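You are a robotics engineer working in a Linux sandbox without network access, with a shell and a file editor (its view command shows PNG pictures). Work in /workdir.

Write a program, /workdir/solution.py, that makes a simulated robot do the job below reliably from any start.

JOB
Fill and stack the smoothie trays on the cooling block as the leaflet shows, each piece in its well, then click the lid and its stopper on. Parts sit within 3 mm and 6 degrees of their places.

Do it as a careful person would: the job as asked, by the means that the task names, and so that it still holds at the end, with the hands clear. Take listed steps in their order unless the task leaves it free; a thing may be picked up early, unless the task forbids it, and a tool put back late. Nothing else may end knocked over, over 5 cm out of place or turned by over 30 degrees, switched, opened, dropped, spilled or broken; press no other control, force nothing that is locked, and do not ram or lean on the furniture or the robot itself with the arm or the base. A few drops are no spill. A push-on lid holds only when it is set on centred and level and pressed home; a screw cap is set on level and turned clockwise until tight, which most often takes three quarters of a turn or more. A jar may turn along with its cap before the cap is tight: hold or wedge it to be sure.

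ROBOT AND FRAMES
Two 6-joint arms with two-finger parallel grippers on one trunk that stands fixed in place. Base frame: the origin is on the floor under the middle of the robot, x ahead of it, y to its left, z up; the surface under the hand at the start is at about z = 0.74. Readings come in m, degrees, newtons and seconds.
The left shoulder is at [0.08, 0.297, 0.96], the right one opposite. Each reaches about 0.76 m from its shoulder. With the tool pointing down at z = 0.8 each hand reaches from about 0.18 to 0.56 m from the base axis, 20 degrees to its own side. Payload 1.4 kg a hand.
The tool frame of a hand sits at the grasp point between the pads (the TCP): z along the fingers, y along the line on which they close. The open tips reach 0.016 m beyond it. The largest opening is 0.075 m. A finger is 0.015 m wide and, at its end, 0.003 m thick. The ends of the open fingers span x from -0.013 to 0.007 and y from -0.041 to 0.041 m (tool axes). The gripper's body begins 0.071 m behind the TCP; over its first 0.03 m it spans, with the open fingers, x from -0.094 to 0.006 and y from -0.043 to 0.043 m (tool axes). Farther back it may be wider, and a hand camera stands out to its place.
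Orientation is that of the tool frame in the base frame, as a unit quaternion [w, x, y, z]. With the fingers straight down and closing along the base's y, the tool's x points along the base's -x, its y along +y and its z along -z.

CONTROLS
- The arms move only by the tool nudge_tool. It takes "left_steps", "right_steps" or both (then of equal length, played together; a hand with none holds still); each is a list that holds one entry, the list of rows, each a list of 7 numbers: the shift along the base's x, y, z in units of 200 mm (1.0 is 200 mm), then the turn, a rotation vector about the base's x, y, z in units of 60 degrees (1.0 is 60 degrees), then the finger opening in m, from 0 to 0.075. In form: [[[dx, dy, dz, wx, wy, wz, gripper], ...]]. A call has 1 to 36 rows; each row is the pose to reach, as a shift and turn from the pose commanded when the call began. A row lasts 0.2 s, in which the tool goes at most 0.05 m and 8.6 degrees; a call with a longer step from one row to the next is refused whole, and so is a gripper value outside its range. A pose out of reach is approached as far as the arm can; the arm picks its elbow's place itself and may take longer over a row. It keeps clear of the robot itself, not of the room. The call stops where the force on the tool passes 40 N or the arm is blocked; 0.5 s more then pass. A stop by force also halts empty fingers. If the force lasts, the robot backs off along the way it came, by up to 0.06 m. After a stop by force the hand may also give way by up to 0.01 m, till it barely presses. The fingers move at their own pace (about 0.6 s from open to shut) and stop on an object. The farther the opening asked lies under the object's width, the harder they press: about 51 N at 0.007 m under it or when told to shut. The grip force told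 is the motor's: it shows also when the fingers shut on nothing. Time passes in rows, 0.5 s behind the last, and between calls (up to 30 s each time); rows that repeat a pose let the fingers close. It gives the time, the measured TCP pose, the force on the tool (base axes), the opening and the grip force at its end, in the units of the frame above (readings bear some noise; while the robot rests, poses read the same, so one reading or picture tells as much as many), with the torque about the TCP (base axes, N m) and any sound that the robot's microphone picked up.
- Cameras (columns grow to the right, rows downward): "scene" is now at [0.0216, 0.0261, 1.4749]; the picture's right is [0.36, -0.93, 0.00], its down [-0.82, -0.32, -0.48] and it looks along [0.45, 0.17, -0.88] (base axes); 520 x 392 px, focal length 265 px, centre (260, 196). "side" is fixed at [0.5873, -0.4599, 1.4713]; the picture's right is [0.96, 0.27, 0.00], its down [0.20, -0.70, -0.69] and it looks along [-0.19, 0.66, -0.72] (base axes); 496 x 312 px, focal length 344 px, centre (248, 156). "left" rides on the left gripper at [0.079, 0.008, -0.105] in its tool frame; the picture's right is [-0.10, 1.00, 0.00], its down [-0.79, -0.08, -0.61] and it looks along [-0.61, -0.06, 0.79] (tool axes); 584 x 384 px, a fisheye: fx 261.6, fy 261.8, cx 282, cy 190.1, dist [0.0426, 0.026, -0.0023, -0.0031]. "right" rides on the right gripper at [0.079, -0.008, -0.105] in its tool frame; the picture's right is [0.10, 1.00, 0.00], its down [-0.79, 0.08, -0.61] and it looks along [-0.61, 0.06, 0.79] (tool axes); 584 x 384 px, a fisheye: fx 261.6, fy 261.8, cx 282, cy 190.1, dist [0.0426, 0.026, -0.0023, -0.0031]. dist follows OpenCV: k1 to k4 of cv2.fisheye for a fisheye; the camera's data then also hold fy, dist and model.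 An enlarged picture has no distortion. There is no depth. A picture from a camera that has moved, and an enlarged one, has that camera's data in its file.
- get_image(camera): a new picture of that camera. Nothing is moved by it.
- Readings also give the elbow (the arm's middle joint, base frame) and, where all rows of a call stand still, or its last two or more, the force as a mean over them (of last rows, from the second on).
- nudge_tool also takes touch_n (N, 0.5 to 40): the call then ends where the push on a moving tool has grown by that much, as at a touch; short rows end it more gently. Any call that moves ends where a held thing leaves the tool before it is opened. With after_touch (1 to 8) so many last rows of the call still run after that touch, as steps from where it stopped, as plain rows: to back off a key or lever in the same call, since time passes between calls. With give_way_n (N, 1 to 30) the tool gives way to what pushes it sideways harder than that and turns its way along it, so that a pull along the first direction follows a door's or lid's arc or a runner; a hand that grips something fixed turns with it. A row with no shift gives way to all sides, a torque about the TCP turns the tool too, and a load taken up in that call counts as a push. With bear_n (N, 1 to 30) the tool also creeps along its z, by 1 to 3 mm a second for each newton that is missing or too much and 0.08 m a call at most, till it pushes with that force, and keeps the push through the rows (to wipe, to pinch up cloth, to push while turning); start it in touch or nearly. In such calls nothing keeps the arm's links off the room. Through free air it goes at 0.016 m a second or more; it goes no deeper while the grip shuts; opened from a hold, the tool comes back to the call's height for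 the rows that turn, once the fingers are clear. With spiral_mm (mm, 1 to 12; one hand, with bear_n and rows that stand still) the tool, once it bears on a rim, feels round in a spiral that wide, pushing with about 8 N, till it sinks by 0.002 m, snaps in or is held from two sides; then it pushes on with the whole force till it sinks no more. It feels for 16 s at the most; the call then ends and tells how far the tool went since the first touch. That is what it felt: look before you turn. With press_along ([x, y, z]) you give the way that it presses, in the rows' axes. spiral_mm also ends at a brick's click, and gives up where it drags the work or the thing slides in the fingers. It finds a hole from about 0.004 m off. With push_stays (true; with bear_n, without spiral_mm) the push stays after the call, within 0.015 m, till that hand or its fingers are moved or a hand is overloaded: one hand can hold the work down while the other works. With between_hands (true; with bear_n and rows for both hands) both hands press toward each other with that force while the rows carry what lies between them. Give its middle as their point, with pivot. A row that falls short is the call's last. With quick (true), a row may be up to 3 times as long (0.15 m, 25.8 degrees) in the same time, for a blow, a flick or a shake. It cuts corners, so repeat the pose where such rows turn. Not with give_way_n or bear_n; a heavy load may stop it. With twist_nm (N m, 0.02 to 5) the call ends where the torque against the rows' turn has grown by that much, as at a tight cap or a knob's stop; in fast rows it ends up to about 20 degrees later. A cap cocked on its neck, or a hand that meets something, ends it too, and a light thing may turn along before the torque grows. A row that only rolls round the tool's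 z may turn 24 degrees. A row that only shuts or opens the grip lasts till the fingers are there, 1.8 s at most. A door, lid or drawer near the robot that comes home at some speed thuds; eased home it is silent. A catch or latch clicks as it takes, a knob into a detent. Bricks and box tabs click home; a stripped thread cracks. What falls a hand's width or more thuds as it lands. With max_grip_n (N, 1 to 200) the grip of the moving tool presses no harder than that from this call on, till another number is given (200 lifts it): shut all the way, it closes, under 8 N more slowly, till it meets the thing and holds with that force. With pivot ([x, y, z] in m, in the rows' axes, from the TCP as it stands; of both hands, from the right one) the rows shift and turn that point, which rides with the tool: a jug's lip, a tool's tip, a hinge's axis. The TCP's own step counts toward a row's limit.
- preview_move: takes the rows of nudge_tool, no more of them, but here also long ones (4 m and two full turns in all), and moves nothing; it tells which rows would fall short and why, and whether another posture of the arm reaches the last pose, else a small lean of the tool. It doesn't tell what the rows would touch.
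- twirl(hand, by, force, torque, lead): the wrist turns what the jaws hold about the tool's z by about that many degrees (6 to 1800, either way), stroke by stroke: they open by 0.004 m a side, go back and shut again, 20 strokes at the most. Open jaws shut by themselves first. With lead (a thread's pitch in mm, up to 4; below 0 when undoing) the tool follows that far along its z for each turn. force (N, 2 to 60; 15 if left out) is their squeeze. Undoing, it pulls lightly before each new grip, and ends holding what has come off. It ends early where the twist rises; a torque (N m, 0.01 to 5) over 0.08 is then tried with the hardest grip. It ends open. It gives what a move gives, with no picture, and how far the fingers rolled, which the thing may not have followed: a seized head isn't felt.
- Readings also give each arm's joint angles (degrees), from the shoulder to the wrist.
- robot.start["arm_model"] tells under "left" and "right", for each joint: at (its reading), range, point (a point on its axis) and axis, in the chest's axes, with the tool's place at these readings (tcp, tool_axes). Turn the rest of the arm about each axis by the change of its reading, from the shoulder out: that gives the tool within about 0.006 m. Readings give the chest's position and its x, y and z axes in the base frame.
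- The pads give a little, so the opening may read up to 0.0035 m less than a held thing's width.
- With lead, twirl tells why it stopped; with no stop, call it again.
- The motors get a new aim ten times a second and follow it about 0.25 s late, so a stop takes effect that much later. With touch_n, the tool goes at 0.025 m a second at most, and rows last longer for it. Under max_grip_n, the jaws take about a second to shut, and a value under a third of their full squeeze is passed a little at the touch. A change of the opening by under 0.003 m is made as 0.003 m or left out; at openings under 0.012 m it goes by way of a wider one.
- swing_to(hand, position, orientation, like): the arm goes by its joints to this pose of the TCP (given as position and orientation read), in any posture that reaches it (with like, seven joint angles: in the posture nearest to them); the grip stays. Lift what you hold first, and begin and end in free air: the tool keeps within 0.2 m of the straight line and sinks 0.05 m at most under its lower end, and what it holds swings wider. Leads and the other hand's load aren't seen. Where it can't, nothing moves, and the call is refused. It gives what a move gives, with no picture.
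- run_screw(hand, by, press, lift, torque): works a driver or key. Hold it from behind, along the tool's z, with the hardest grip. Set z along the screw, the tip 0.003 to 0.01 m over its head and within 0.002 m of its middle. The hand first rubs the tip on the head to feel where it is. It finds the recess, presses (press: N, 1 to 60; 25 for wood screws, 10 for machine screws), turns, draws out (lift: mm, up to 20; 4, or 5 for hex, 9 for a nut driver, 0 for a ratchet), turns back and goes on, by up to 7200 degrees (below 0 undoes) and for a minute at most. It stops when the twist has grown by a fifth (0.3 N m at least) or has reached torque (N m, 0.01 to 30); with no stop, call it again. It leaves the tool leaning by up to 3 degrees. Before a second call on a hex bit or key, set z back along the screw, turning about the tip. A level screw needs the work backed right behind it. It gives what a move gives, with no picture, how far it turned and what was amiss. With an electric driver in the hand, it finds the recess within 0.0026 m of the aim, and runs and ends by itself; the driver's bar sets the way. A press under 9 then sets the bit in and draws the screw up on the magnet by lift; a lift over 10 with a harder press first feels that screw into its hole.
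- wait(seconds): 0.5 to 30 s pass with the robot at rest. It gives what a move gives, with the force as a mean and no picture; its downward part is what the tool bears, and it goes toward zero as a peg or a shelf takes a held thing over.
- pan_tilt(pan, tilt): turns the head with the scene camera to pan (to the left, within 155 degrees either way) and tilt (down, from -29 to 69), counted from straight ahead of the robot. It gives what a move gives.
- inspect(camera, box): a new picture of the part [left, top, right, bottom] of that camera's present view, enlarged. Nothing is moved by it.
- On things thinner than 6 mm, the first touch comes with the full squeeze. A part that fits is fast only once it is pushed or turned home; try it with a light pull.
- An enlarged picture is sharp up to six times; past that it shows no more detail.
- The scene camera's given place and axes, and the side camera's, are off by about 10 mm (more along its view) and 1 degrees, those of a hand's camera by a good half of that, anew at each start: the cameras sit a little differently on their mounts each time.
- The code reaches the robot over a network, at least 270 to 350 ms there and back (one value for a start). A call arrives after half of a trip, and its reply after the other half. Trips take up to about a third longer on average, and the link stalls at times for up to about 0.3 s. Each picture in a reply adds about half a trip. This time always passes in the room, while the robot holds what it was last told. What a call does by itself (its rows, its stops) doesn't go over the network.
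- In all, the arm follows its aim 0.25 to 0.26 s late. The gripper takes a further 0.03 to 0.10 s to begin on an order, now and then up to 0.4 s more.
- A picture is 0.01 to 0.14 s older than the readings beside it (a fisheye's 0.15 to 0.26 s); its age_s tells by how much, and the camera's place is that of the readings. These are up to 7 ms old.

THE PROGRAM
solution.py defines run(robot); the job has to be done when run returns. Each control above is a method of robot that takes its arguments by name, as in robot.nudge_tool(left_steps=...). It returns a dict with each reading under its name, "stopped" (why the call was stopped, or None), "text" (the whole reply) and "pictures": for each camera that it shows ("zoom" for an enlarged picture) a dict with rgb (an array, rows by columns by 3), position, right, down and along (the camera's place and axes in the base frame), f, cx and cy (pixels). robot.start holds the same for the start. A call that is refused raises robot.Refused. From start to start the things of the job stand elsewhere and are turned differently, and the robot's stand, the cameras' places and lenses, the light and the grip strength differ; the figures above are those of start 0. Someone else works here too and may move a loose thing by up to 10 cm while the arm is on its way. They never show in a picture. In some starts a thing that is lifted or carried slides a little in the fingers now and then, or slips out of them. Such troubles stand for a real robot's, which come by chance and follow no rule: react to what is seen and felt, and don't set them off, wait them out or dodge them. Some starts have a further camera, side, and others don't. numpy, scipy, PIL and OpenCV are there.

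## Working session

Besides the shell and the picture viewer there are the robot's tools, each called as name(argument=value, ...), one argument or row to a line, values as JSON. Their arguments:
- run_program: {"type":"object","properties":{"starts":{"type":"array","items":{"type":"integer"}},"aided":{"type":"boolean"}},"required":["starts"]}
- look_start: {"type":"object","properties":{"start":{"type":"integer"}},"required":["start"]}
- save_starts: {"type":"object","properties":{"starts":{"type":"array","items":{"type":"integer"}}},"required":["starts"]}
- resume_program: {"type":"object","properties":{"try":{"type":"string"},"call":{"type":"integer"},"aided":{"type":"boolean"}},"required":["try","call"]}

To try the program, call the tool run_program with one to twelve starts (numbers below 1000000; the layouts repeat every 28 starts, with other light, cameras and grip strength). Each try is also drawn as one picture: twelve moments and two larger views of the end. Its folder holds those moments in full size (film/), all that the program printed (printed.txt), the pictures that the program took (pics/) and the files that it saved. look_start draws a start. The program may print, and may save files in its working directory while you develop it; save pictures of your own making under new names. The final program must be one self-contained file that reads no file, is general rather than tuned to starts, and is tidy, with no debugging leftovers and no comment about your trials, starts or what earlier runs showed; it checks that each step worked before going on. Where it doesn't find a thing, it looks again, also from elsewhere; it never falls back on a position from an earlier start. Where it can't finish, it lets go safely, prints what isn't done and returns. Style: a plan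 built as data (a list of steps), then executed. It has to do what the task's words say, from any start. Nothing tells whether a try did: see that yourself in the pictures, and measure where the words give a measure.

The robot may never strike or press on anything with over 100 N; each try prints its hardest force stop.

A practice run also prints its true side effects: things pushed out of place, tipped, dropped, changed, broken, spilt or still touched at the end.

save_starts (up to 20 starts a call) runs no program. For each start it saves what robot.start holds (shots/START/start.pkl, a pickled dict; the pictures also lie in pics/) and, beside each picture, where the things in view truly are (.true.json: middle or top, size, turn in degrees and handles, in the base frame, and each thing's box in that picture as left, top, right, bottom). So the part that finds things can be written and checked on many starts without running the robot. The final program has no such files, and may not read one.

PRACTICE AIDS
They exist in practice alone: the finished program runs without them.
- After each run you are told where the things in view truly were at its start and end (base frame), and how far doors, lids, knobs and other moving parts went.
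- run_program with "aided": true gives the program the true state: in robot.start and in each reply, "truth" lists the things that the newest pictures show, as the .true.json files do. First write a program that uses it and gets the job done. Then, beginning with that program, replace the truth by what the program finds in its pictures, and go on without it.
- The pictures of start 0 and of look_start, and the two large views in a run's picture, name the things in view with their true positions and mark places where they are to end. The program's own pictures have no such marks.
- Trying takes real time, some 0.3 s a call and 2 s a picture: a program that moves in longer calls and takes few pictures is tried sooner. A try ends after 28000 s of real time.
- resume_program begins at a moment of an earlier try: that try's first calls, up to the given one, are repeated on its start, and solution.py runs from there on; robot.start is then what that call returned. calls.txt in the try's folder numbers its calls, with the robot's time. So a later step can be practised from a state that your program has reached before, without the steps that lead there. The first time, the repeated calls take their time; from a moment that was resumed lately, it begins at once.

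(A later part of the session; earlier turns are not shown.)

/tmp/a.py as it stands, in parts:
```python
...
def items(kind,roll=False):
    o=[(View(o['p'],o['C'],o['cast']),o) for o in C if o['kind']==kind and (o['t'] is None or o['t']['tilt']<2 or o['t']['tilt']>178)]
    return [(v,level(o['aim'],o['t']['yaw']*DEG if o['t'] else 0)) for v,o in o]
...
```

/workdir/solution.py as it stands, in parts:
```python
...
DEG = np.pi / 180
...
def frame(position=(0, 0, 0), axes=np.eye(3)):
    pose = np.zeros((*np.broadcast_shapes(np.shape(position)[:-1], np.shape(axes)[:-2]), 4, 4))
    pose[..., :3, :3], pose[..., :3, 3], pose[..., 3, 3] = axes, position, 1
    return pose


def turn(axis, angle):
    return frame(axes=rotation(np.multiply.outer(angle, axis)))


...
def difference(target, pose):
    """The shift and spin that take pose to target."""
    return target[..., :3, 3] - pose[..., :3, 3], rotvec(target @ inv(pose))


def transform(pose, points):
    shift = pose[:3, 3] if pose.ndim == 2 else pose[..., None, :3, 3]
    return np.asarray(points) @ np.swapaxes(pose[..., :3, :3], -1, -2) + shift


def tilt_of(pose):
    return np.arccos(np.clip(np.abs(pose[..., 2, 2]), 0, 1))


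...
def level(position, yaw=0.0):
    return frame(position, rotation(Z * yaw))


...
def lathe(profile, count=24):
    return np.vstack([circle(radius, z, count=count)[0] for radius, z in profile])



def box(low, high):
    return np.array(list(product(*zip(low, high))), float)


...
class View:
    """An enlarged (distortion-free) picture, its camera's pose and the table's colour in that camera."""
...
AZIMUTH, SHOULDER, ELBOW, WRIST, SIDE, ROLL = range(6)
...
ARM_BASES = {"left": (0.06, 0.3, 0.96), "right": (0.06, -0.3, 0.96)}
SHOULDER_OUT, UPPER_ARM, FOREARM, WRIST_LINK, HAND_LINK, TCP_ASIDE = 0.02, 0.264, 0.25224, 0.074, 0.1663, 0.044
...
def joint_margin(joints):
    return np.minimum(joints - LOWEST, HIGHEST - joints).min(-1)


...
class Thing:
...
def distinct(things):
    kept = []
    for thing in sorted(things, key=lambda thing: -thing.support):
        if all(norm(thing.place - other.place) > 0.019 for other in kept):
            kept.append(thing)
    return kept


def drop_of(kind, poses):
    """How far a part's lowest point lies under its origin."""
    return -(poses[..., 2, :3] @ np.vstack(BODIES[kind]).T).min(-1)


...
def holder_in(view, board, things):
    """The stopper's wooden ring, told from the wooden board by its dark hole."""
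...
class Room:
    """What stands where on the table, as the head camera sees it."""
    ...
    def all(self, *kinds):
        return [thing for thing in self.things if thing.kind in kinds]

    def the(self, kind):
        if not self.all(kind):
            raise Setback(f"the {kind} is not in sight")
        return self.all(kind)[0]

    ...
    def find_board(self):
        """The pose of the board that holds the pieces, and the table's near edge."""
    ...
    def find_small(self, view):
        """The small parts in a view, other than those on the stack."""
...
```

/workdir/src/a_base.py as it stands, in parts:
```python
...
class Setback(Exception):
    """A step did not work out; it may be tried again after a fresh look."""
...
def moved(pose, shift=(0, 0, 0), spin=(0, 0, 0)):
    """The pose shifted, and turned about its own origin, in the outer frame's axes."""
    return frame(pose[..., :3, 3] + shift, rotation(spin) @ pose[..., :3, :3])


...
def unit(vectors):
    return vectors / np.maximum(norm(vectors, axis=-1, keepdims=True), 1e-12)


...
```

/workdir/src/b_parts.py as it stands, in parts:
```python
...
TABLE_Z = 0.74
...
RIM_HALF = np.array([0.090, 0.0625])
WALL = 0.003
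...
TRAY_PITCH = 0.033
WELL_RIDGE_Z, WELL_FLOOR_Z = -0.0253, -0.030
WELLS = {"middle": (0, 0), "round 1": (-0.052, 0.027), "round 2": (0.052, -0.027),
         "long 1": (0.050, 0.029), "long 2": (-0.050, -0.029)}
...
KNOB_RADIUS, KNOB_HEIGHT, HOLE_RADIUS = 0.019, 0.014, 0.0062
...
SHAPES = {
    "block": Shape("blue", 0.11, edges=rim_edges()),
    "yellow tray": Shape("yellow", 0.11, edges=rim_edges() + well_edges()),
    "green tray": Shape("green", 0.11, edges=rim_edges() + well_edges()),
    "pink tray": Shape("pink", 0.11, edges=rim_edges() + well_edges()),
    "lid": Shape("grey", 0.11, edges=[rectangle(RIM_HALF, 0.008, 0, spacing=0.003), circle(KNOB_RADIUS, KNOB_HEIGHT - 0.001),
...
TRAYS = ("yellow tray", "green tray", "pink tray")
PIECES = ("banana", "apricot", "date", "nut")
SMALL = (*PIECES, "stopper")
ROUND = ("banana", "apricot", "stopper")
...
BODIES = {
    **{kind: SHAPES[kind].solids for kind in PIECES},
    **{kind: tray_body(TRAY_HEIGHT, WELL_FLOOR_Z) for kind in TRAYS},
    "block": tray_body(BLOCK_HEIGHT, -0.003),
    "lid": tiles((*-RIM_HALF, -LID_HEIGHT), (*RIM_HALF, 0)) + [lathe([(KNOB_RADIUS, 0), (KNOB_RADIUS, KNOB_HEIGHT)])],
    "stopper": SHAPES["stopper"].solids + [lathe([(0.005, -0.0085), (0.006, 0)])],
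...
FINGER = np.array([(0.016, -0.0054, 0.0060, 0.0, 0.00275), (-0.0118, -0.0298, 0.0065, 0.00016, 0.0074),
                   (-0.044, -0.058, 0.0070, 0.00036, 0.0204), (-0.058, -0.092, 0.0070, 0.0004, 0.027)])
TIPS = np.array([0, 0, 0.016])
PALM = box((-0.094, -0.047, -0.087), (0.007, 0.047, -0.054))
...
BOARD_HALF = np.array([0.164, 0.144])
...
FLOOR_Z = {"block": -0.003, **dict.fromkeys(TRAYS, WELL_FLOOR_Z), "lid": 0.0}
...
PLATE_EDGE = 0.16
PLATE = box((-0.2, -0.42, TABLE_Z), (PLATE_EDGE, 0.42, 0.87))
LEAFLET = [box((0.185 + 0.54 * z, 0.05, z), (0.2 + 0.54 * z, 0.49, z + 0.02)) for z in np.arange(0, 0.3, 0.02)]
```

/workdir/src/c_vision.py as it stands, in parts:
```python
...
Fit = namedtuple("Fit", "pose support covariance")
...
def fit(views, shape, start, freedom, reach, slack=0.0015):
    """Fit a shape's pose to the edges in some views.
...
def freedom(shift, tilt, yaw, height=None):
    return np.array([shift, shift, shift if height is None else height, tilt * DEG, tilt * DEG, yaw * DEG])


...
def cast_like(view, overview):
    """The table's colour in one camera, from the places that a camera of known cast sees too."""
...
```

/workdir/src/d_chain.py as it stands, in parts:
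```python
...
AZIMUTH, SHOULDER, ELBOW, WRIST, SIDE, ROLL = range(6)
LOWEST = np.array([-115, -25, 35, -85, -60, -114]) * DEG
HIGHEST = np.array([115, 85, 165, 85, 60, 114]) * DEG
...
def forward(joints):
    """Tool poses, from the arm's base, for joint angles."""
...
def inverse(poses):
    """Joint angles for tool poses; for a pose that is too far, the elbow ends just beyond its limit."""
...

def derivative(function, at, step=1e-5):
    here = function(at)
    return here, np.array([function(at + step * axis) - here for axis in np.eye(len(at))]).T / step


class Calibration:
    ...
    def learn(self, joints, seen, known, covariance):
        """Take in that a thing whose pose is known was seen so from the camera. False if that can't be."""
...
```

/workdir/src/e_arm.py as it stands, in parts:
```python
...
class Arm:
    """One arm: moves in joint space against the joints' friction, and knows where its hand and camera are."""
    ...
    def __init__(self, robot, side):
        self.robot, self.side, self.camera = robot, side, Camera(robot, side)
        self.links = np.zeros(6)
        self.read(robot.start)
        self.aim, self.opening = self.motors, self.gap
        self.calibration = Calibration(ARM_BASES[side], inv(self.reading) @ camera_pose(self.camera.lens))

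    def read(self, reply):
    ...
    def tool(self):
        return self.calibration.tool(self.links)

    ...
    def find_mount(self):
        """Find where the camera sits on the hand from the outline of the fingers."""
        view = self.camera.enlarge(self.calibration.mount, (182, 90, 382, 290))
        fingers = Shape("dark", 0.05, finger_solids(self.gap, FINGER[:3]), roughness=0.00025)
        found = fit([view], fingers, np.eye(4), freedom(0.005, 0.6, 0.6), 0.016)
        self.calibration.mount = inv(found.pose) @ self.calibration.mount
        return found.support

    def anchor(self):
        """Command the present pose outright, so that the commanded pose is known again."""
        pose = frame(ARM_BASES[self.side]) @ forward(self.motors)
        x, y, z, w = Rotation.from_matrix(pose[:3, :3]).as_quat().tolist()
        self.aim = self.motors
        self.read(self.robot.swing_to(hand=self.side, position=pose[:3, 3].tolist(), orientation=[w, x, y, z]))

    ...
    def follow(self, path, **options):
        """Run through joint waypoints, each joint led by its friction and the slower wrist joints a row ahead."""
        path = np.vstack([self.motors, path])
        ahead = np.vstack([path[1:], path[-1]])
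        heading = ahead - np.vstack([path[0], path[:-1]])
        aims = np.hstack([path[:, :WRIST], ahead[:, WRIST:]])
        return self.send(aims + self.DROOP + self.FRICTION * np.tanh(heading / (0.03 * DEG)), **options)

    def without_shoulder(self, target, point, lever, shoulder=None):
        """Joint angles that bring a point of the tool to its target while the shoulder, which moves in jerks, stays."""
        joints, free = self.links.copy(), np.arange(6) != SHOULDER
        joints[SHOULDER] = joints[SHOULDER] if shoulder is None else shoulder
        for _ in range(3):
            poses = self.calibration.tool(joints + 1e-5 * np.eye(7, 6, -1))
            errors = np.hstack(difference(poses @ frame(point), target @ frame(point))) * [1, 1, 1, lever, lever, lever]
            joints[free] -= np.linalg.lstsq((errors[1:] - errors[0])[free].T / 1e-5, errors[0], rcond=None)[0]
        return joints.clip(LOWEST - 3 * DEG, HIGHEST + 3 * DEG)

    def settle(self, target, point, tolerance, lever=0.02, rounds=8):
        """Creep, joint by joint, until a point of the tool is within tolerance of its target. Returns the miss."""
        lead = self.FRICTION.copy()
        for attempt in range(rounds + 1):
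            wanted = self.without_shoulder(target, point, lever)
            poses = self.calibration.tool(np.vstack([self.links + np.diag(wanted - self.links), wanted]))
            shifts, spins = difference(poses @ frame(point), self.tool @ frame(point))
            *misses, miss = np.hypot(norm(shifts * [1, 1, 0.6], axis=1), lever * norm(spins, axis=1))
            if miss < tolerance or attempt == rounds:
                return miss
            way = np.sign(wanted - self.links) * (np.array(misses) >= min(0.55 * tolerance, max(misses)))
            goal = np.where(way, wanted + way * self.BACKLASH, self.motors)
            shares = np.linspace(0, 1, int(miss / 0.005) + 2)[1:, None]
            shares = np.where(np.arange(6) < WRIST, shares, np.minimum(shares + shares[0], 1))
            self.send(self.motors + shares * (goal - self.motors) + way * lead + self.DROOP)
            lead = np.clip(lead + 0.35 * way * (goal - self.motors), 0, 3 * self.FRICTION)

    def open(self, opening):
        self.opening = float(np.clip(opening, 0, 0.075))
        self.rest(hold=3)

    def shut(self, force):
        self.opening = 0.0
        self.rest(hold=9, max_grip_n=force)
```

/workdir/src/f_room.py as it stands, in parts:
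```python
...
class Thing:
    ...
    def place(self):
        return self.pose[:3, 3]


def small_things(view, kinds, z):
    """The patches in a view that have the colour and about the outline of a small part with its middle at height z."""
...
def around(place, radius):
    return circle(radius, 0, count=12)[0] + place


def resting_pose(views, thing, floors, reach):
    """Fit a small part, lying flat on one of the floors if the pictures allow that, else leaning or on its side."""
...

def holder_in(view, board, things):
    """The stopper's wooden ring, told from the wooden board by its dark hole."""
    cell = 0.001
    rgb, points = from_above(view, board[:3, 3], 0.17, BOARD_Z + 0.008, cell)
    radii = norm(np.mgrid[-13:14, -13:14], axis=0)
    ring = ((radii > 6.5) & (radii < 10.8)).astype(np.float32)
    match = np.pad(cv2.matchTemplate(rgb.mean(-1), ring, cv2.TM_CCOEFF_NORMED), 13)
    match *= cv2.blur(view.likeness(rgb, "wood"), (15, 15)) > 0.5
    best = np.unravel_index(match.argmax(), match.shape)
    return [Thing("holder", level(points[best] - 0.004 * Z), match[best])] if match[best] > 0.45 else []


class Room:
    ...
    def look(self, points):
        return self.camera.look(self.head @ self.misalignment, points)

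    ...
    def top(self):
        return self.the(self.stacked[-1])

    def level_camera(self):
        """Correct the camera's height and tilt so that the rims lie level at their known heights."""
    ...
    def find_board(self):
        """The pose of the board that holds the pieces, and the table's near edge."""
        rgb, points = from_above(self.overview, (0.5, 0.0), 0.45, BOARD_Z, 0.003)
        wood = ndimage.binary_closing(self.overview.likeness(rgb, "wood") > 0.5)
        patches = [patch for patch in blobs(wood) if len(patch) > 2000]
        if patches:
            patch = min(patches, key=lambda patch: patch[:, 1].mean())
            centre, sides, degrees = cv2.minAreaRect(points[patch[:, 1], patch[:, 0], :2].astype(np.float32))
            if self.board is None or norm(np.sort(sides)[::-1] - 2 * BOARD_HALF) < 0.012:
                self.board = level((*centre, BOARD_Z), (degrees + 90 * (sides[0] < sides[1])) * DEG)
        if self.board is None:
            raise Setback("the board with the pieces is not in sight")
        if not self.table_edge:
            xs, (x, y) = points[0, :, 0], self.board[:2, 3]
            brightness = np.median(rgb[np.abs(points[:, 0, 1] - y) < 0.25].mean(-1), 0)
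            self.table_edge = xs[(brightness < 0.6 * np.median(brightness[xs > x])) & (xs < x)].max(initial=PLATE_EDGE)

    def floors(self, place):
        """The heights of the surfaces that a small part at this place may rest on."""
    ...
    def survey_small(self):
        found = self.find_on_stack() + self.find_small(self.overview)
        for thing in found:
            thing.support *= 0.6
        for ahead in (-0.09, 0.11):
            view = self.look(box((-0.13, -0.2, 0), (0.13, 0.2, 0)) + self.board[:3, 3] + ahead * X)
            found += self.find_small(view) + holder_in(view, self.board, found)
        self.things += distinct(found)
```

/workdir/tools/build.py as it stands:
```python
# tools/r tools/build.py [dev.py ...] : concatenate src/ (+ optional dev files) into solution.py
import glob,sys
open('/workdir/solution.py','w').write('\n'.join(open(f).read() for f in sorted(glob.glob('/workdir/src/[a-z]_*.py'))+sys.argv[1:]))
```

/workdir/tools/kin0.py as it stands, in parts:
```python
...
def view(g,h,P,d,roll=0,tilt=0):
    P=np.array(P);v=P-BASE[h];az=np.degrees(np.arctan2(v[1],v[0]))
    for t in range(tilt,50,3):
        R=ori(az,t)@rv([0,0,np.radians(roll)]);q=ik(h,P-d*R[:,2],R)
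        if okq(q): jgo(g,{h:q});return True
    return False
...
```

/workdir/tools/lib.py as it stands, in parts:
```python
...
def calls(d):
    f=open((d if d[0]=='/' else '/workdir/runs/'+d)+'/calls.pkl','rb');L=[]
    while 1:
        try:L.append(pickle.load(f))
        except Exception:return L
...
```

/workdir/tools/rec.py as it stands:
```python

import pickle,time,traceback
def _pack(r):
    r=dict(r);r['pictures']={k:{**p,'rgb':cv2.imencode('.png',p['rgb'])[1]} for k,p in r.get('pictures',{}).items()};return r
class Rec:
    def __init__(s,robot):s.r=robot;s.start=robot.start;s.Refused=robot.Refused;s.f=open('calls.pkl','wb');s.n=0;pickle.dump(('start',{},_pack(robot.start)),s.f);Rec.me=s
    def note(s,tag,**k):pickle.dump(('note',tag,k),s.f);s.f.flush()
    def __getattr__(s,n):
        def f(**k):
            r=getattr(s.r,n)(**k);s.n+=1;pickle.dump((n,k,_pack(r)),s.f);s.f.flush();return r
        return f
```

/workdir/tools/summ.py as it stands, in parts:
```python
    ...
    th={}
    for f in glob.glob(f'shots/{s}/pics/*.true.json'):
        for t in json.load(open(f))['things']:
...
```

```bash
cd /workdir
sed -i 's/self.aim, self.opening = self.motors, self.gap/self.aim, self.opening = self.motors, WIDEST/; s/np.clip(opening, 0, 0.075)/np.clip(opening, 0, WIDEST)/' src/e_arm.py; sed -i 's/^TIPS = np.array(\[0, 0, 0.016\])/TIPS = np.array([0, 0, 0.016])\nWIDEST = 0.075/' src/b_parts.py
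cat > src/g_plan.py <<'E'

# ---------------------------------------------------------------- keeping clear and choosing grips

def hand_points(opening):
    """Points on the fingers, palm, camera and wrist, in the tool frame."""
    rails = [[(row[x], side * (opening / 2 + row[y]), row[0]) for row in FINGER]
             for x, y, side in product((1, 2), (3, 4), (1, -1))]
    heights = np.array([0.016, 0.012, 0.007, 0.002, -0.004, -0.01, -0.017, -0.025, -0.034, -0.044, -0.051, -0.058])
    fingers = np.array([[np.interp(-heights, -FINGER[:, 0], column) for column in np.transpose(rail)] for rail in rails])
    fingers = np.concatenate([fingers, (fingers[2:4] + fingers[6:8]) / 2]).transpose(0, 2, 1).reshape(-1, 3)
    palm = list(product(np.linspace(-0.097, 0.01, 6), np.linspace(-0.05, 0.05, 5), [-0.053]))
    camera = lathe([(0.0, -0.092), (0.021, -0.098), (0.026, -0.115)], 8) + 0.079 * X
    wrist = lathe([(0.032, -0.11), (0.035, -0.16), (0.05, -0.2)], 8) - TCP_ASIDE * X
    return np.vstack([fingers, palm, PALM, camera, wrist, [(0.035, 0, -0.11)]])


class Terrain:
    """A height map of everything that a hand must keep clear of, widened by several margins."""

    CELL, CORNER, CELLS = 0.0015, np.array([0.1, -0.55]), (560, 960)
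    PENALTIES = {0.0015: 30, 0.003: 2.5, 0.006: 0.8, 0.012: 0.25}

    def __init__(self, room, without=None):
        self.heights = np.full(self.CELLS, TABLE_Z, np.float32)
        solids = [PLATE, transform(room.board, box((*-BOARD_HALF, 0), (*BOARD_HALF, 0)))]
        solids += [strip + room.board[:3, 3] for strip in LEAFLET]
        solids += [transform(thing.pose, solid) for thing in room.things if thing is not without for solid in BODIES[thing.kind]]
        for solid in sorted(solids, key=lambda solid: solid[:, 2].max()):
            outline = np.round((solid[:, :2] - self.CORNER) / self.CELL)[:, ::-1].astype(np.int32)
            cv2.fillConvexPoly(self.heights, cv2.convexHull(outline), float(max(solid[:, 2].max(), TABLE_Z)))
        self.widened = []
        for margin in self.PENALTIES:
            cells = round(margin / self.CELL)
            disc = norm(np.mgrid[-cells:cells + 1, -cells:cells + 1], axis=0) < cells - 0.2
            self.widened.append(cv2.dilate(self.heights, disc.astype(np.uint8)).ravel())

    def cells(self, points):
        cells = ((points[..., :2] - self.CORNER) / self.CELL + 0.5).astype(int).clip(0, np.subtract(self.CELLS, 1))
        return cells @ [self.CELLS[1], 1]

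    def crowding(self, poses, points):
        """A penalty for each pose that grows as the points come near things."""
        points = transform(poses, points)
        cells = self.cells(points)
        depths = [(heights[cells] - points[..., 2]).max(-1) for heights in self.widened]
        return sum(penalty * np.clip((depth + 0.002) / 0.003, 0, 1) for penalty, depth in zip(self.PENALTIES.values(), depths))

    def lift_needed(self, poses, points):
        points = transform(poses, points)
        return (self.widened[-1][self.cells(points)] - points[..., 2]).max(-1)


Grip = namedtuple("Grip", "width opening force point")
GRIPS = {
    "banana": Grip(0.031, 0.011, 4.5, 0.0115 * Z),
    "apricot": Grip(0.031, 0.011, 4.5, 0.012 * Z),
    "date": Grip(0.020, 0.011, 4.5, 0.012 * Z),
    "nut": Grip(0.020, 0.011, 4.5, 0.012 * Z),
    "stopper": Grip(0.014, 0.016, 25, 0.011 * Z),
    "lid": Grip(2 * KNOB_RADIUS, 0.016, 45, 0.0105 * Z),
    **dict.fromkeys(TRAYS, Grip(WALL, 0.019, 45, 0.006 * Z)),
}
LONG_WIDTH = 0.040
STEEPEST = 43 * DEG


def holds(thing):
    """Ways to hold a thing from above: tool poses in its frame, the widths gripped and how much each is disliked."""
    kind, width = thing.kind, GRIPS[thing.kind].width
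    if kind in TRAYS:
        spots = [(level((along, side * (RIM_HALF[1] - WALL / 2), -0.009)), width, 250 * along ** 2)
                 for side in (1, -1) for along in (-0.06, -0.03, 0, 0.03, 0.06)]
        spots += [(level((side * (RIM_HALF[0] - WALL / 2), along, -0.009), np.pi / 2), width, 0.5 + 250 * along ** 2)
                  for side in (1, -1) for along in (-0.03, 0, 0.03)]
    elif kind in ROUND or kind == "lid":
        height = {"stopper": 0.011, "lid": 0.0085}.get(kind, 0)
        spots = [(level(height * Z, yaw), width, 0) for yaw in np.arange(0, 180, 15) * DEG]
    else:
        spots = [(np.eye(4), width, 0), (turn(Z, np.pi / 2), LONG_WIDTH, 0.7)]
        spots += [(turn(X, roll), 0.017, 1.0) for roll in (-60 * DEG, 60 * DEG) if tilt_of(thing.pose) > 45 * DEG]
    skews = np.array([0, -10, 10, -20, 20, -28, 28] if kind in TRAYS else [0, -8, 8] if kind in PIECES else [0]) * DEG
    index, half_turn, skew, lean = np.array(list(product(range(len(spots)), (0, np.pi), skews, np.arange(0, 360, 7.5) * DEG))).T
    places, widths, dislikes = (np.array(column)[index.astype(int)] for column in zip(*spots))
    point = GRIPS[kind].point + 0.004 * np.sin(lean)[:, None] * X
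    axes = places @ turn(Z, half_turn)
    taken, held = (axes @ turn(X, angle) @ turn(Y, np.pi - lean) for angle in (skew, skew * (kind not in TRAYS)))
    up = (thing.pose @ taken)[:, 2]
    offset = frame(-GRIPS[kind].point + 0.004 * up[:, :1] * X - np.abs(up[:, 1:2]) * widths[:, None] * 0.3 * Z)
    keep = -up[:, 2] > np.cos(STEEPEST)
    dislikes = dislikes + (skew != 0) * 1.0 + 5 * np.abs(skew)
    return (taken @ offset)[keep], (held @ offset)[keep], widths[keep], dislikes[keep]


def pose_costs(arm, terrain, poses, opening):
    """How awkward each tool pose is: its lean, nearness to the joints' limits and to things, and a blocked view."""
    joints = arm.calibration.joints(poses)
    margin = joint_margin(joints)
    costs = np.where(margin > 0, (tilt_of(poses) / (30 * DEG)) ** 2 + 3 * np.exp(-margin.clip(0) / (5 * DEG)), np.inf)
    sight = np.linspace(0.5 * TIPS, arm.calibration.mount[:3, 3], 12)[4:]
    reachable = np.isfinite(costs)
    _, first, back = np.unique(poses[reachable].round(4) + 0.0, axis=0, return_index=True, return_inverse=True)
    crowding = [terrain.crowding(batch, hand_points(opening)) + 0.05 * terrain.crowding(batch, sight)
                for batch in np.array_split(poses[reachable][first], len(first) // 500 + 1)]
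    costs[reachable] += np.concatenate(crowding)[back.ravel()]
    return costs + 0.05 * joints[..., ROLL] ** 2


def turned_copies(kind, pose):
    """The poses in which a part looks the same."""
    return pose @ turn(Z, np.arange(0, 360, 15 if kind in ROUND else 180) * DEG)


Grasp = namedtuple("Grasp", "cost arm thing pose hold width direct")


def best_grasp(arm, terrain, thing, seat, failed=(), near=None):
    """The best way for an arm to take a thing: for carrying it to its seat if that can be, else for setting it down."""
    taken, held, widths, costs = holds(thing)
    poses, onward = thing.pose @ taken, np.full(len(taken), np.inf)
    for width in set(widths):
        rows = widths == width
        costs[rows] += pose_costs(arm, terrain, poses[rows], width + GRIPS[thing.kind].opening)
        rows &= costs < costs.min() + 12
        if rows.any():
            goals = turned_copies(thing.kind, seat) @ held[rows, None]
            onward[rows] = 1.5 * pose_costs(arm, terrain, goals, width + RELEASE).min(1)
    for pose in failed:
        shifts, spins = difference(poses, pose)
        costs += 1.5 * (norm(shifts, axis=1) < 0.02) * np.exp(-(norm(spins, axis=1) / (30 * DEG)) ** 2)
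    if near is not None:
        shifts, spins = difference(poses, near)
        costs += np.tanh(norm(shifts, axis=1) / 0.1) + np.tanh(norm(spins, axis=1) / (20 * DEG))
    askew = np.arccos(np.clip(-held[:, 2, 2], -1, 1))
    relay = RELAY_COST + 5 * np.maximum(askew - 37 * DEG, 0)
    if arm.side == "left" and tilt_of(thing.pose) < 10 * DEG:
        relay = relay + 2 * RELAY_COST
    best = np.argmin(costs + np.minimum(onward, relay))
    return Grasp(costs[best] + min(onward[best], relay[best]), arm, thing, poses[best], held[best], widths[best],
                 onward[best] < relay[best])


RELEASE, RELAY_COST = 0.005, 5.0
Step = namedtuple("Step", "part onto well")


def seat_of(step, base):
    """Where a step's part belongs, for the pose of what it goes onto."""
    if step.well:
        return base @ frame((*WELLS[step.well], WELL_FLOOR_Z + drop_of(step.part, np.eye(4))))
    return base @ frame({"lid": 0.004, "stopper": KNOB_HEIGHT}.get(step.part, TRAY_PITCH) * Z)
E
sed -i '/^    point = GRIPS\[kind\].point + 0.004/d' src/g_plan.py
cat > src/y_steps.py <<'E'

# ---------------------------------------------------------------- the plan

# What the leaflet shows in each tray's wells, from the bottom tray up.
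FILLINGS = {
    "yellow tray": {"long 1": "date", "long 2": "date", "middle": "banana", "round 1": "banana", "round 2": "banana"},
    "green tray": {"long 1": "nut", "long 2": "nut", "middle": "apricot", "round 1": "banana", "round 2": "banana"},
    "pink tray": {"long 1": "date", "long 2": "date", "middle": "banana", "round 1": "apricot", "round 2": "apricot"},
}


def make_plan():
    plan, below = [], "block"
    for tray, filling in FILLINGS.items():
        plan += [Step(tray, below, None)] + [Step(piece, tray, well) for well, piece in filling.items()]
        below = tray
    return plan + [Step("lid", below, None), Step("stopper", "lid", None)]
E
cat > tools/t6.py <<'E'
# offline planner check on the surveyed scenes
from lib import *
from types import SimpleNamespace as NS
S=pickle.load(open('/tmp/scenes.pkl','rb'));st=pickle.load(open('shots/0/start.pkl','rb'))
arms=[Arm(NS(start=st),s) for s in ARM_BASES];t0=time.time()
for s in range(28):
    if s in S:
        d=S[s];r=Room.__new__(Room);r.stacked=['block'];r.board=None;r.table_edge=0;r.overview=View(d['P'][0],d['C'],d['cast']);r.find_board()
        r.things=[Thing(k,p) for k,p in d['big'].items()];V=[View(p,d['C'],d['cast']) for p in d['P'][1:3]]
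        r.things+=distinct([t for v in V for t in r.find_small(v)+holder_in(v,r.board,0)]);line=''.join(str(len(r.all(k))) for k in(*SMALL,'holder'))
    else:
        tr={}
        for f in glob.glob(f'shots/{s}/pics/*.true.json'):
            j=json.load(open(f));tr.update({t['name'].replace(' freezer','').replace('cooling ',''):t for t in (j if isinstance(j,list) else j['things'])})
        r.things=[Thing(k,level(np.array(t['centre'])+Z*(.015 if k=='block' else .018),t['yaw']*DEG)) for k,t in tr.items() if k in FLOOR_Z];r.board=level((.55,-.1,.75));line='------'
    for step in make_plan():
        if not r.all(step.part):continue
        seat=seat_of(step,r.the(step.onto).pose);th=min([t for t in r.all(step.part) if t.support<5][:dict(banana=6,date=4,apricot=3,nut=2).get(step.part,1)-sum(t.support>5 for t in r.all(step.part))],key=lambda t:norm(t.place-seat[:3,3]))
        T=Terrain(r,th if th.kind in SMALL else None);g=min((best_grasp(a,T,th,seat) for a in arms),key=lambda g:g.cost)
        line+=f" {step.part[0].upper() if not step.well else step.part[0]}{'' if g.direct else '>' if g.arm.side=='right' else '<'}{g.cost:.0f}/{tilt_of(g.pose)/DEG:.0f}"
        th.pose=seat;th.support=9
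    print(s,line)
print(time.time()-t0)
E
tools/r tools/t6.py
```

```text
Traceback (most recent call last):
  File "/workdir/tools/t6.py", line 15, in <module>
    r.things=[Thing(k,level(np.array(t['centre'])+Z*(.015 if k=='block' else .018),t['yaw']*DEG)) for k,t in tr.items() if k in FLOOR_Z];r.board=level((.55,-.1,.75));line='------'
    ^
NameError: name 'r' is not defined. Did you mean: 'tr'?
```

```bash
cd /workdir; sed -i 's/^for s in range(28):/r=Room.__new__(Room)\nfor s in range(28):/' tools/t6.py; tools/r tools/t6.py
```

```text
0 ------ Y2/15 G0/0 P0/0
1 634271 Y3/23 d0/0 d2/8 b0/0 b1/0 b0/0 G0/0 n2/23 n>9/31 a0/0 b1/8 b0/0 P0/0 d1/0 d1/8 b0/8 a1/7 a2/8 L2/7 S4/38
2 634271 Y1/15 d5/38 d2/15 b0/0 b1/0 b0/0 G0/0 n>5/0 n>39/23 a0/0 b1/15 b3/30 P1/7 d>5/8 d>5/0 b4/24 a1/0 a1/0 L5/38 S>7/38Traceback (most recent call last):
  File "/workdir/tools/t6.py", line 19, in <module>
    seat=seat_of(step,r.the(step.onto).pose);th=min([t for t in r.all(step.part) if t.support<5][:dict(banana=6,date=4,apricot=3,nut=2).get(step.part,1)-sum(t.support>5 for t in r.all(step.part))],key=lambda t:norm(t.place-seat[:3,3]))
                                                ~~~^^^^^^^^^^^^^^^^^^^^^^^^^^^^^^^^^^^^^^^^^^^^^^^^^^^^^^^^^^^^^^^^^^^^^^^^^^^^^^^^^^^^^^^^^^^^^^^^^^^^^^^^^^^^^^^^^^^^^^^^^^^^^^^^^^^^^^^^^^^^^^^^^^^^^^^^^^^^^^^^^^^^^^^^^^^^^^^^^^^^^^^^
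ValueError: min() iterable argument is empty
```

```bash
cd /workdir; sed -i 's/        if not r.all(step.part):continue/        if not [t for t in r.all(step.part) if t.support<5]:continue/' tools/t6.py; tools/r tools/t6.py
```

```text
0 ------ Y2/15 G0/0 P0/0
1 634271 Y3/23 d0/0 d2/8 b0/0 b1/0 b0/0 G0/0 n2/23 n>9/31 a0/0 b1/8 b0/0 P0/0 d1/0 d1/8 b0/8 a1/7 a2/8 L2/7 S4/38
2 634271 Y1/15 d5/38 d2/15 b0/0 b1/0 b0/0 G0/0 n>5/0 n>39/23 a0/0 b1/15 b3/30 P1/7 d>5/8 d>5/0 b4/24 a1/0 a1/0 L5/38 S>7/38
3 534231 Y1/15 d1/0 d1/8 b0/0 b1/8 b2/23 G0/0 n4/30 n>5/0 a0/0 b1/8 b3/17 P0/0 d2/15 d>5/0 a1/8 a0/8 L>8/3 S>5/15
4 634241 Y2/15 d3/30 d1/0 b0/7 b1/8 b3/23 G0/7 n>5/0 n>5/8 a0/7 b>5/0 b4/38 P1/7 d5/38 d>5/0 b>5/15 a1/15 a2/23 L>8/37 S>6/30
5 ------ Y5/38 G0/8 P1/8
6 634260 Y0/0 d0/0 d0/0 b0/0 b0/0 b0/8 G0/0 n1/0 n3/30 a0/0 b1/7 b1/0 P0/0 d1/8 d>8/11 b1/8 a1/0 a2/15 L5/15 S1/23
7 634281 Y4/30 d1/0 d1/0 b2/8 b1/15 b0/0 G1/7 n>6/15 n3/8 a0/8 b1/15 b2/23 P1/0 d4/30 d>9/31 b1/22 a1/15 a5/38 L5/38 S>7/38
8 634230 Y1/7 d1/0 d0/0 b0/0 b0/0 b1/0 G0/0 n1/0 n1/15 a1/0 b0/0 b2/23 P0/0 d1/0 d1/0 b1/15 a0/0 a3/8 L1/8 S2/22
9 634271 Y2/22 d2/15 d1/8 b0/0 b1/15 b0/0 G1/7 n>5/8 n>5/8 a0/0 b2/23 b1/0 P1/0 d3/23 d4/30 b2/11 a2/15 a4/8 L5/38 S>6/30
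10 634231 Y0/0 d0/0 d0/0 b0/0 b0/8 b1/0 G0/0 n3/30 n3/8 a0/0 b0/8 b2/23 P0/0 d>5/8 d5/30 b1/15 a0/8 a1/8 L4/15 S5/38
11 6342111 Y2/15 d2/23 d3/30 b0/0 b2/22 b4/38 G0/0 n5/38 n<inf/0 a0/0 b2/22 b2/23 P1/8 d5/38 d>5/0 b>6/22 a1/15 a1/8 L>8/38 S>7/38
12 634231 Y0/7 d<24/31 d0/0 b0/0 b0/0 b1/15 G0/0 n0/8 n>6/23 a0/0 b0/0 b0/0 P0/0 d0/8 d2/15 b0/0 a0/0 a0/0 L0/0 S3/30
13 634231 Y2/15 d3/8 d2/15 b0/0 b1/0 b1/8 G1/7 n>5/0 n>5/8 a2/23 b3/30 b3/8 P1/7 d3/30 d>5/0 b7/38 a1/0 a1/8 L>9/38 S>6/30
14 ------ Y1/15 G1/8 P1/8
15 634291 Y1/0 d1/15 d3/30 b0/0 b1/15 b2/23 G0/0 n1/15 n>21/17 a0/0 b3/30 b2/22 P0/0 d1/15 d>5/0 b5/31 a1/15 a2/8 L5/37 S3/30
16 ------ Y0/0 G0/0 P0/0
17 ------ Y0/0 G0/0 P0/0
18 ------ Y2/15 G0/0 P0/0
19 ------ Y5/38 G0/0 P0/8
20 ------ Y1/15 G0/0 P0/0
21 533241 Y1/7 d1/0 d2/23 b0/0 b1/0 b0/0 G0/0 n4/30 n>5/0 a2/8 b1/0 b3/30 P0/0 d>8/17 a3/8 a0/0 L5/38 S>5/15
22 ------ Y0/0 G0/0 P0/0
23 634260 Y1/7 d1/0 d2/15 b1/7 b1/0 b0/8 G0/0 n4/30 n>5/0 a0/8 b1/7 b2/23 P0/0 d2/8 d4/30 b2/8 a1/8 a1/8 L5/37 S>5/8
24 ------ Y0/8 G0/0 P0/0
25 ------ Y1/8 G0/0 P1/8
26 634230 Y1/0 d0/0 d0/0 b0/0 b0/0 b0/7 G0/0 n3/30 n>6/15 a0/0 b1/0 b1/15 P0/0 d1/8 d3/23 b2/8 a1/8 a3/15 L4/8 S>5/0
27 634281 Y5/20 d2/15 d2/23 b1/15 b0/0 b2/23 G1/8 n>5/0 n3/30 a2/8 b4/30 b3/30 P1/8 d5/38 d>6/8 b4/38 a1/15 a3/30 L>8/38 S>6/30
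19.894527673721313
```

```bash
cd /workdir; python3 - <<'E'
p='src/f_room.py';s=open(p).read()
s=s.replace("self.table_edge = xs[(brightness < 0.6 * np.median(brightness[xs > x])) & (xs < x)].max(initial=PLATE_EDGE)","dark = brightness < 0.6 * np.median(brightness[xs > x])\n            self.table_edge = xs[dark & (xs < x - BOARD_HALF[0] - 0.02)].max(initial=PLATE_EDGE)")
s=s.replace("def holder_in(view, board, things):","def holder_in(view, board):").replace("holder_in(view, self.board, found)","holder_in(view, self.board)")
open(p,'w').write(s)
p='src/e_arm.py';s=open(p).read()
s=s.replace("def without_shoulder(self, target, point, lever, shoulder=None):","def without_shoulder(self, joints, target, point, lever):")
s=s.replace('''        joints, free = self.links.copy(), np.arange(6) != SHOULDER
        joints[SHOULDER] = joints[SHOULDER] if shoulder is None else shoulder
''','''        joints, free = joints.copy(), np.arange(6) != SHOULDER
''').replace("wanted = self.without_shoulder(target, point, lever)","wanted = self.without_shoulder(self.links, target, point, lever)")
s=s.replace('''    def open(self, opening):''','''    def glide(self, path, pace, **options):
        """Follow a fine path at the given metres per row, starting and ending gently."""
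        path = np.vstack([self.motors, path])
        shifts, spins = difference(forward(path[1:]), forward(path[:-1]))
        rows = np.r_[0, np.cumsum(np.maximum(norm(shifts, axis=1) / pace, norm(spins, axis=1) / (7 * DEG)) + 1e-9)]
        count = int(rows[-1] + 2.5)
        speeds = np.minimum(np.minimum(np.arange(count), np.arange(count)[::-1]) * 0.4 + 0.3, 1)
        marks = np.cumsum(speeds) / speeds.sum() * rows[-1]
        return self.follow(np.transpose([np.interp(marks, rows, angles) for angles in path.T]), **options)

    def rise(self, height, **options):
        return self.glide(raised(self.motors, np.linspace(0, height, 6)), 0.012, **options)

    def poise(self, target, point, height):
        """Go to a height over the target, with the shoulder already where the target needs it."""
        joints = self.without_shoulder(self.calibration.joints(target), moved(target, height * Z), point, 0.02)
        self.glide([joints], 0.01)

    def open(self, opening):''')
open(p,'w').write(s)
p='src/d_chain.py';s=open(p).read()
s=s.replace('''def derivative(''','''def raised(joints, heights):
    return inverse(moved(forward(joints), np.multiply.outer(heights, Z))).clip(LOWEST - DEG, HIGHEST + DEG)


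def derivative(''')
open(p,'w').write(s)
E
sed -i 's/holder_in(v,r.board,0)/holder_in(v,r.board)/' tools/t6.py
cat > src/h_skills.py <<'E'

# ---------------------------------------------------------------- handling

HOVER = 0.035
SIGHTING_ERROR = np.diag(freedom(0.0008, 0.2, 0.2) ** 2)


class Worker:
    """The two arms and the head, and what they can do together."""

    def __init__(self, robot):
        self.robot = robot
        self.arms = [Arm(robot, side) for side in ARM_BASES]
        self.room = Room(robot)
        self.failed = []

    def get_ready(self):
        for arm in self.arms:
            arm.anchor()
            arm.glide(np.linspace(arm.motors, arm.PARKED[arm.side], 20), 0.042)
            arm.find_mount()
        self.room.survey()
        self.room.level_camera()
        self.survey()
        for arm in self.arms:
            self.calibrate(arm)
            self.park(arm)

    def survey(self):
        for arm in self.arms:
            self.park(arm)
        self.room.survey()
        self.room.survey_small()

    def travel(self, arm, goal, terrain, load=(), clearance=0.018, **options):
        """Go to some joint angles: straight up, over all that is in the way, and straight down."""
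        points = np.vstack([hand_points(arm.gap), hand_points(max(arm.opening, arm.gap)), *load])
        line = np.linspace(arm.motors, goal, int(np.abs(goal - arm.motors).max() / DEG) + 2)
        lift = np.zeros(len(line))
        for _ in range(3):
            lift += (terrain.lift_needed(arm.calibration.tool(raised(line, lift)), points) + clearance).clip(0)
            lift = np.minimum(np.maximum.accumulate(lift), np.maximum.accumulate(lift[::-1])[::-1])
        lift = ndimage.uniform_filter1d(ndimage.maximum_filter1d(lift, 17), 15, mode="nearest")
        path = [raised(line[0], np.linspace(0, lift[0], 8)), raised(line, lift), raised(goal, np.linspace(lift[-1], 0, 8))]
        arm.glide(np.vstack(path), np.r_[[0.018] * 8, [0.04] * len(line), [0.018] * 8], **options)

    def park(self, arm):
        if np.abs(arm.motors - arm.PARKED[arm.side]).max() > 15 * DEG:
            self.travel(arm, arm.PARKED[arm.side], Terrain(self.room), hold=1)

    def vantage(self, arm, place, roll):
        """Joint angles from which the hand camera sees a place well, with the wrist rolled about so."""
        offset = place - ARM_BASES[arm.side]
        azimuth, distance = np.arctan2(offset[1], offset[0]), norm(offset[:2])
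        lean, back, rolls = np.array(list(product(np.arange(0, 55, 5) * DEG, np.arange(0, 0.35, 0.02), (roll, roll / 2)))).T
        poses = level(place, azimuth) @ frame(np.outer(-back, X) + 0.095 * Z) @ turn(Y, np.pi - lean) @ turn(Z, rolls)
        joints = arm.calibration.joints(poses)
        seen = (inv(poses @ arm.calibration.mount) @ [*place, 1])[:, :3]
        off_axis = np.arccos(unit(seen) @ unit(np.array([0, -0.25, 1])))
        return joints[np.argmin(5 * norm(seen, axis=1) + 2 * off_axis ** 2 + 0.3 * lean + 0.3 * np.abs(rolls - roll)
                                + 100 * (joint_margin(joints) < 2 * DEG))]

    def calibrate(self, arm):
        """Learn an arm's errors by looking from several sides at parts that the head has measured."""
        tour = {"left": [("pink tray", 50), ("yellow tray", -30), ("block", -70), ("block", 60), ("lid", 0)],
                "right": [("lid", -60), ("lid", 60), ("block", 0)]}[arm.side]
        terrain, cast_known = Terrain(self.room), False
        for kind, roll in tour:
            for thing in self.room.all(kind):
                self.travel(arm, self.vantage(arm, thing.place, roll * DEG), terrain, clearance=0.05)
                view = arm.look(around(thing.place, 0.14))
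                if not cast_known:
                    view.cast = arm.camera.cast = cast_like(view, self.room.overview)
                    cast_known = True
                found = Fit(thing.pose, 0, None)
                for shift in (0 * X, *around(0, 0.025)[::2]):
                    if found.support < 0.6:
                        again = fit([view], SHAPES[kind], moved(thing.pose, shift), freedom(0.02, 5, 5), 0.025)
                        found = max(found, again, key=lambda entry: entry.support)
                if found.support > 0.4:
                    arm.calibration.learn(arm.links, inv(view.pose) @ found.pose, thing.pose, SIGHTING_ERROR + 9 * found.covariance)

    def sight(self, arm, thing, head_view=None):
        """A resting thing's pose as the arm's own camera sees it."""
        shape = SHAPES[thing.kind]
        view = arm.look(around(thing.place, shape.radius + 0.022))
        if thing.kind in SMALL:
            near = [other for other in small_things(view, [thing.kind], thing.place[2]) if norm(other.place - thing.place) < 0.018]
            if not near:
                raise Setback(f"the {thing.kind} is no longer where it was")
            found = resting_pose([view, head_view], thing, self.room.floors(thing.place), 0.008)
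        else:
            found = fit([view], shape, thing.pose, freedom(0.004, 0.7, 1), 0.008)
        if found.support < 0.35:
            raise Setback(f"the {thing.kind} does not look as it did")
        return found.pose

    def hold_of(self, arm, kind, hold):
        """The tool's pose in the frame of the thing that it holds, as the hand camera sees it."""
        shape, expected = SHAPES[kind], arm.tool @ inv(hold)
        view = arm.look(around(expected[:3, 3], shape.radius + 0.015))
        view.pose = inv(arm.tool) @ view.pose
        loose = np.r_[0.002, 0.0007, 0.001, np.array([4, 6, 6]) * DEG]
        found = fit([view], shape, inv(hold), loose if kind in SMALL else freedom(0.006, 4, 4), 0.006 if kind in SMALL else 0.012)
        if found.support < 0.3:
            raise Setback(f"the {kind} is not in the hand as it should be")
        return inv(found.pose)

    def pick(self, grasp, seat):
        """Take a thing, looking at it again from close by first. Returns the grasp as it was made."""
        arm, thing, grip = grasp.arm, grasp.thing, GRIPS[grasp.thing.kind]
        head_view = self.room.look(around(thing.place, 0.03)) if thing.kind in SMALL else None
        for _ in range(3):
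            planned, arm.opening = grasp.pose, grasp.width + grip.opening
            self.travel(arm, raised(arm.calibration.joints(planned), HOVER), Terrain(self.room))
            thing.pose = self.sight(arm, thing, head_view)
            terrain = Terrain(self.room, thing if thing.kind in SMALL else None)
            grasp = best_grasp(arm, terrain, thing, seat, self.failed, planned)
            shift, spin = difference(grasp.pose, planned)
            if not np.isfinite(grasp.cost):
                raise Setback(f"the {thing.kind} is out of reach")
            if norm(shift) < 0.012 and norm(spin) < 20 * DEG:
                break
        else:
            raise Setback(f"no steady grasp was found for the {thing.kind}")
        self.failed.append(grasp.pose)
        arm.poise(grasp.pose, grip.point, 0.017)
        arm.settle(moved(grasp.pose, 0.017 * Z), grip.point, 0.0025, rounds=3)
        arm.settle(grasp.pose, grip.point, 0.001, rounds=5)
        arm.shut(grip.force)
        if abs(arm.gap - grasp.width) > 0.006:
            raise Setback(f"the fingers did not close on the {thing.kind}")
        arm.rise(0.02)
        self.failed.pop()
        return grasp
E
cat > tools/x2.py <<'E'
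def T(w,tag):
    r=w.robot.get_image(camera='scene');w.robot.note('truth',tag=tag,truth=r['truth'])
def put(w,g,step,off=0):
    arm,th=g.arm,g.thing;terr=Terrain(w.room,th);hold=w.hold_of(arm,th.kind,g.hold)
    print(th.kind,'gap',arm.gap,arm.grip_force,'hold',np.round(np.concatenate(difference(hold,g.hold))*[1e3,1e3,1e3,57,57,57],1))
    seats=turned_copies(th.kind,seat_of(step,w.room.top.pose));seat=seats[np.argmin(pose_costs(arm,terr,seats@hold,g.width+RELEASE))]
    load=[transform(inv(hold),np.vstack(BODIES[th.kind]))]
    w.travel(arm,raised(arm.calibration.joints(seat@hold),.04),terr,load)
    hold=w.hold_of(arm,th.kind,hold);pt=inv(hold)[:3,3];return arm,seat,hold,pt
def run(robot):
    robot=Rec(robot);robot.note=lambda t,**k:(pickle.dump(('note',t,k),robot.f),robot.f.flush())
    w=Worker(robot);w.get_ready();room=w.room;L,R=w.arms;print('ready',robot.n)
    robot.note('state',cal=[(a.calibration.values,a.calibration.covariance,a.calibration.mount,a.camera.cast) for a in w.arms],mis=room.misalignment,cast=room.camera.cast,head=room.head)
    for step in [Step('yellow tray','block',None),Step('date','yellow tray','long 1'),Step('banana','yellow tray','middle'),Step('apricot','yellow tray','round 1'),Step('lid','yellow tray',None),Step('stopper','lid',None)]:
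        seat=seat_of(step,room.top.pose);th=min(room.all(step.part)[:1 if step.part=='stopper' else 3],key=lambda t:norm(t.place-seat[:3,3]))
        g=w.pick(best_grasp(L,Terrain(room,th if th.kind in SMALL else None),th,seat),seat)
        if not step.well:
            P=frame((.42,.1,1.0))@turn(Z,-.5)@turn(Y,np.pi-70*DEG);w.travel(L,L.calibration.joints(P),Terrain(room,th),[transform(inv(g.hold),np.vstack(BODIES[th.kind]))],clearance=.04)
            for wr in(0,-45,-35):
                if wr:L.glide(np.linspace(L.motors,L.motors+np.eye(6)[3]*wr*DEG,9),.03)
                c=(L.tool@inv(g.hold))[:3,3];room.look(np.vstack([around(c+d*Z,SHAPES[th.kind].radius) for d in(-.03,.03)]));robot.note('show',kind=th.kind,pose=L.tool@inv(w.hold_of(L,th.kind,g.hold)))
        arm,seat,hold,pt=put(w,g,step);lever=.02 if th.kind in SMALL else .06
        arm.poise(seat@hold,pt,.009);m=[arm.settle(moved(seat@hold,.008*Z),pt,.0012,lever)];room.look(around(seat[:3,3],.12));print('call',robot.n)
        m+=[arm.settle(moved(seat@hold,.001*Z),pt,.0008,lever,4)];room.look(around(seat[:3,3],.12));print('miss',np.round(m,4))
        arm.open(g.width+RELEASE+.005*(not step.well));arm.rise(.035);th.pose=seat
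        if not step.well and step.part!='stopper':room.stacked.append(step.part)
        w.survey();T(w,step.part);robot.note('room',seat=seat,things=[(t.kind,t.pose,t.support) for t in room.things])
E
tools/r tools/build.py tools/rec.py tools/x2.py
```

```text
(no output)
```

run_program(
  starts=[8],
  aided=true,
)

```text
start 8: the program crashed; ended at 211 s after 103 calls; force stops 0; side effects: pack pink date is still touched; picture: runs/013_start8/film.png
truly, at the start (base frame, m): cooling block middle [0.426, 0.282, 0.755], turned 100.0 degrees; yellow freezer tray middle [0.475, 0.67, 0.768], turned -90.0 degrees; banana round middle [0.332, -0.037, 0.76], turned 10.0 degrees; banana round middle [0.329, 0.021, 0.76], turned 13.0 degrees; banana round middle [0.332, 0.078, 0.76], turned 11.0 degrees; large date middle [0.384, 0.02, 0.758], turned -8.0 degrees; large date middle [0.385, 0.077, 0.758], turned 0.0 degrees; green freezer tray middle [0.332, 0.494, 0.768], turned 0.0 degrees; banana round middle [0.332, 0.132, 0.76], turned 11.0 degrees; dried apricot middle [0.277, 0.019, 0.758], turned -10.0 degrees; banana round middle [0.438, -0.083, 0.76], turned 79.0 degrees; brazil nut middle [0.385, -0.09, 0.758], turned -1.0 degrees; brazil nut middle [0.386, -0.038, 0.758], turned 1.0 degrees; pink freezer tray middle [0.297, 0.706, 0.768], turned -72.0 degrees; dried apricot middle [0.225, 0.063, 0.753], turned 84.0 degrees; banana round middle [0.214, -0.037, 0.755], turned 39.0 degrees
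truly, at the end (base frame, m): cooling block middle [0.426, 0.282, 0.755], turned 100.0 degrees; yellow freezer tray middle [0.441, 0.277, 0.788], turned 99.0 degrees; banana round middle [0.332, -0.037, 0.76], turned 10.0 degrees; banana round middle [0.329, 0.021, 0.76], turned 13.0 degrees; banana round middle [0.331, 0.078, 0.76], turned 11.0 degrees; large date middle [0.384, 0.02, 0.758], turned -8.0 degrees; large date middle [0.385, 0.077, 0.758], turned 0.0 degrees; green freezer tray middle [0.332, 0.494, 0.768], turned 0.0 degrees; banana round middle [0.332, 0.132, 0.76], turned 11.0 degrees; dried apricot middle [0.277, 0.019, 0.758], turned -10.0 degrees; banana round middle [0.438, -0.083, 0.76], turned 79.0 degrees; brazil nut middle [0.385, -0.09, 0.758], turned -1.0 degrees; brazil nut middle [0.385, -0.038, 0.758], turned 1.0 degrees; pink freezer tray middle [0.297, 0.706, 0.768], turned -72.0 degrees; dried apricot middle [0.225, 0.063, 0.753], turned 84.0 degrees; banana round middle [0.214, -0.037, 0.755], turned 39.0 degrees
ready 43
yellow tray gap 0.0025 55.2 hold [ 1.6 -0.2 -0.5 -0.8 -0.7 -0.4]
call 72
miss [0.0133 0.0118]
Traceback (most recent call last):
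  File "solution.py", line 1392, in run
    arm,seat,hold,pt=put(w,g,step);lever=.02 if th.kind in SMALL else .06
                     ~~~^^^^^^^^^^
  File "solution.py", line 1374, in put
    arm,th=g.arm,g.thing;terr=Terrain(w.room,th);hold=w.hold_of(arm,th.kind,g.hold)
                                                      ~~~~~~~~~^^^^^^^^^^^^^^^^^^^^
  File "solution.py", line 1310, in hold_of
    raise Setback(f"the {kind} is not in the hand as it should be")
<run_path>.Setback: the date is not in the hand as it should be
```

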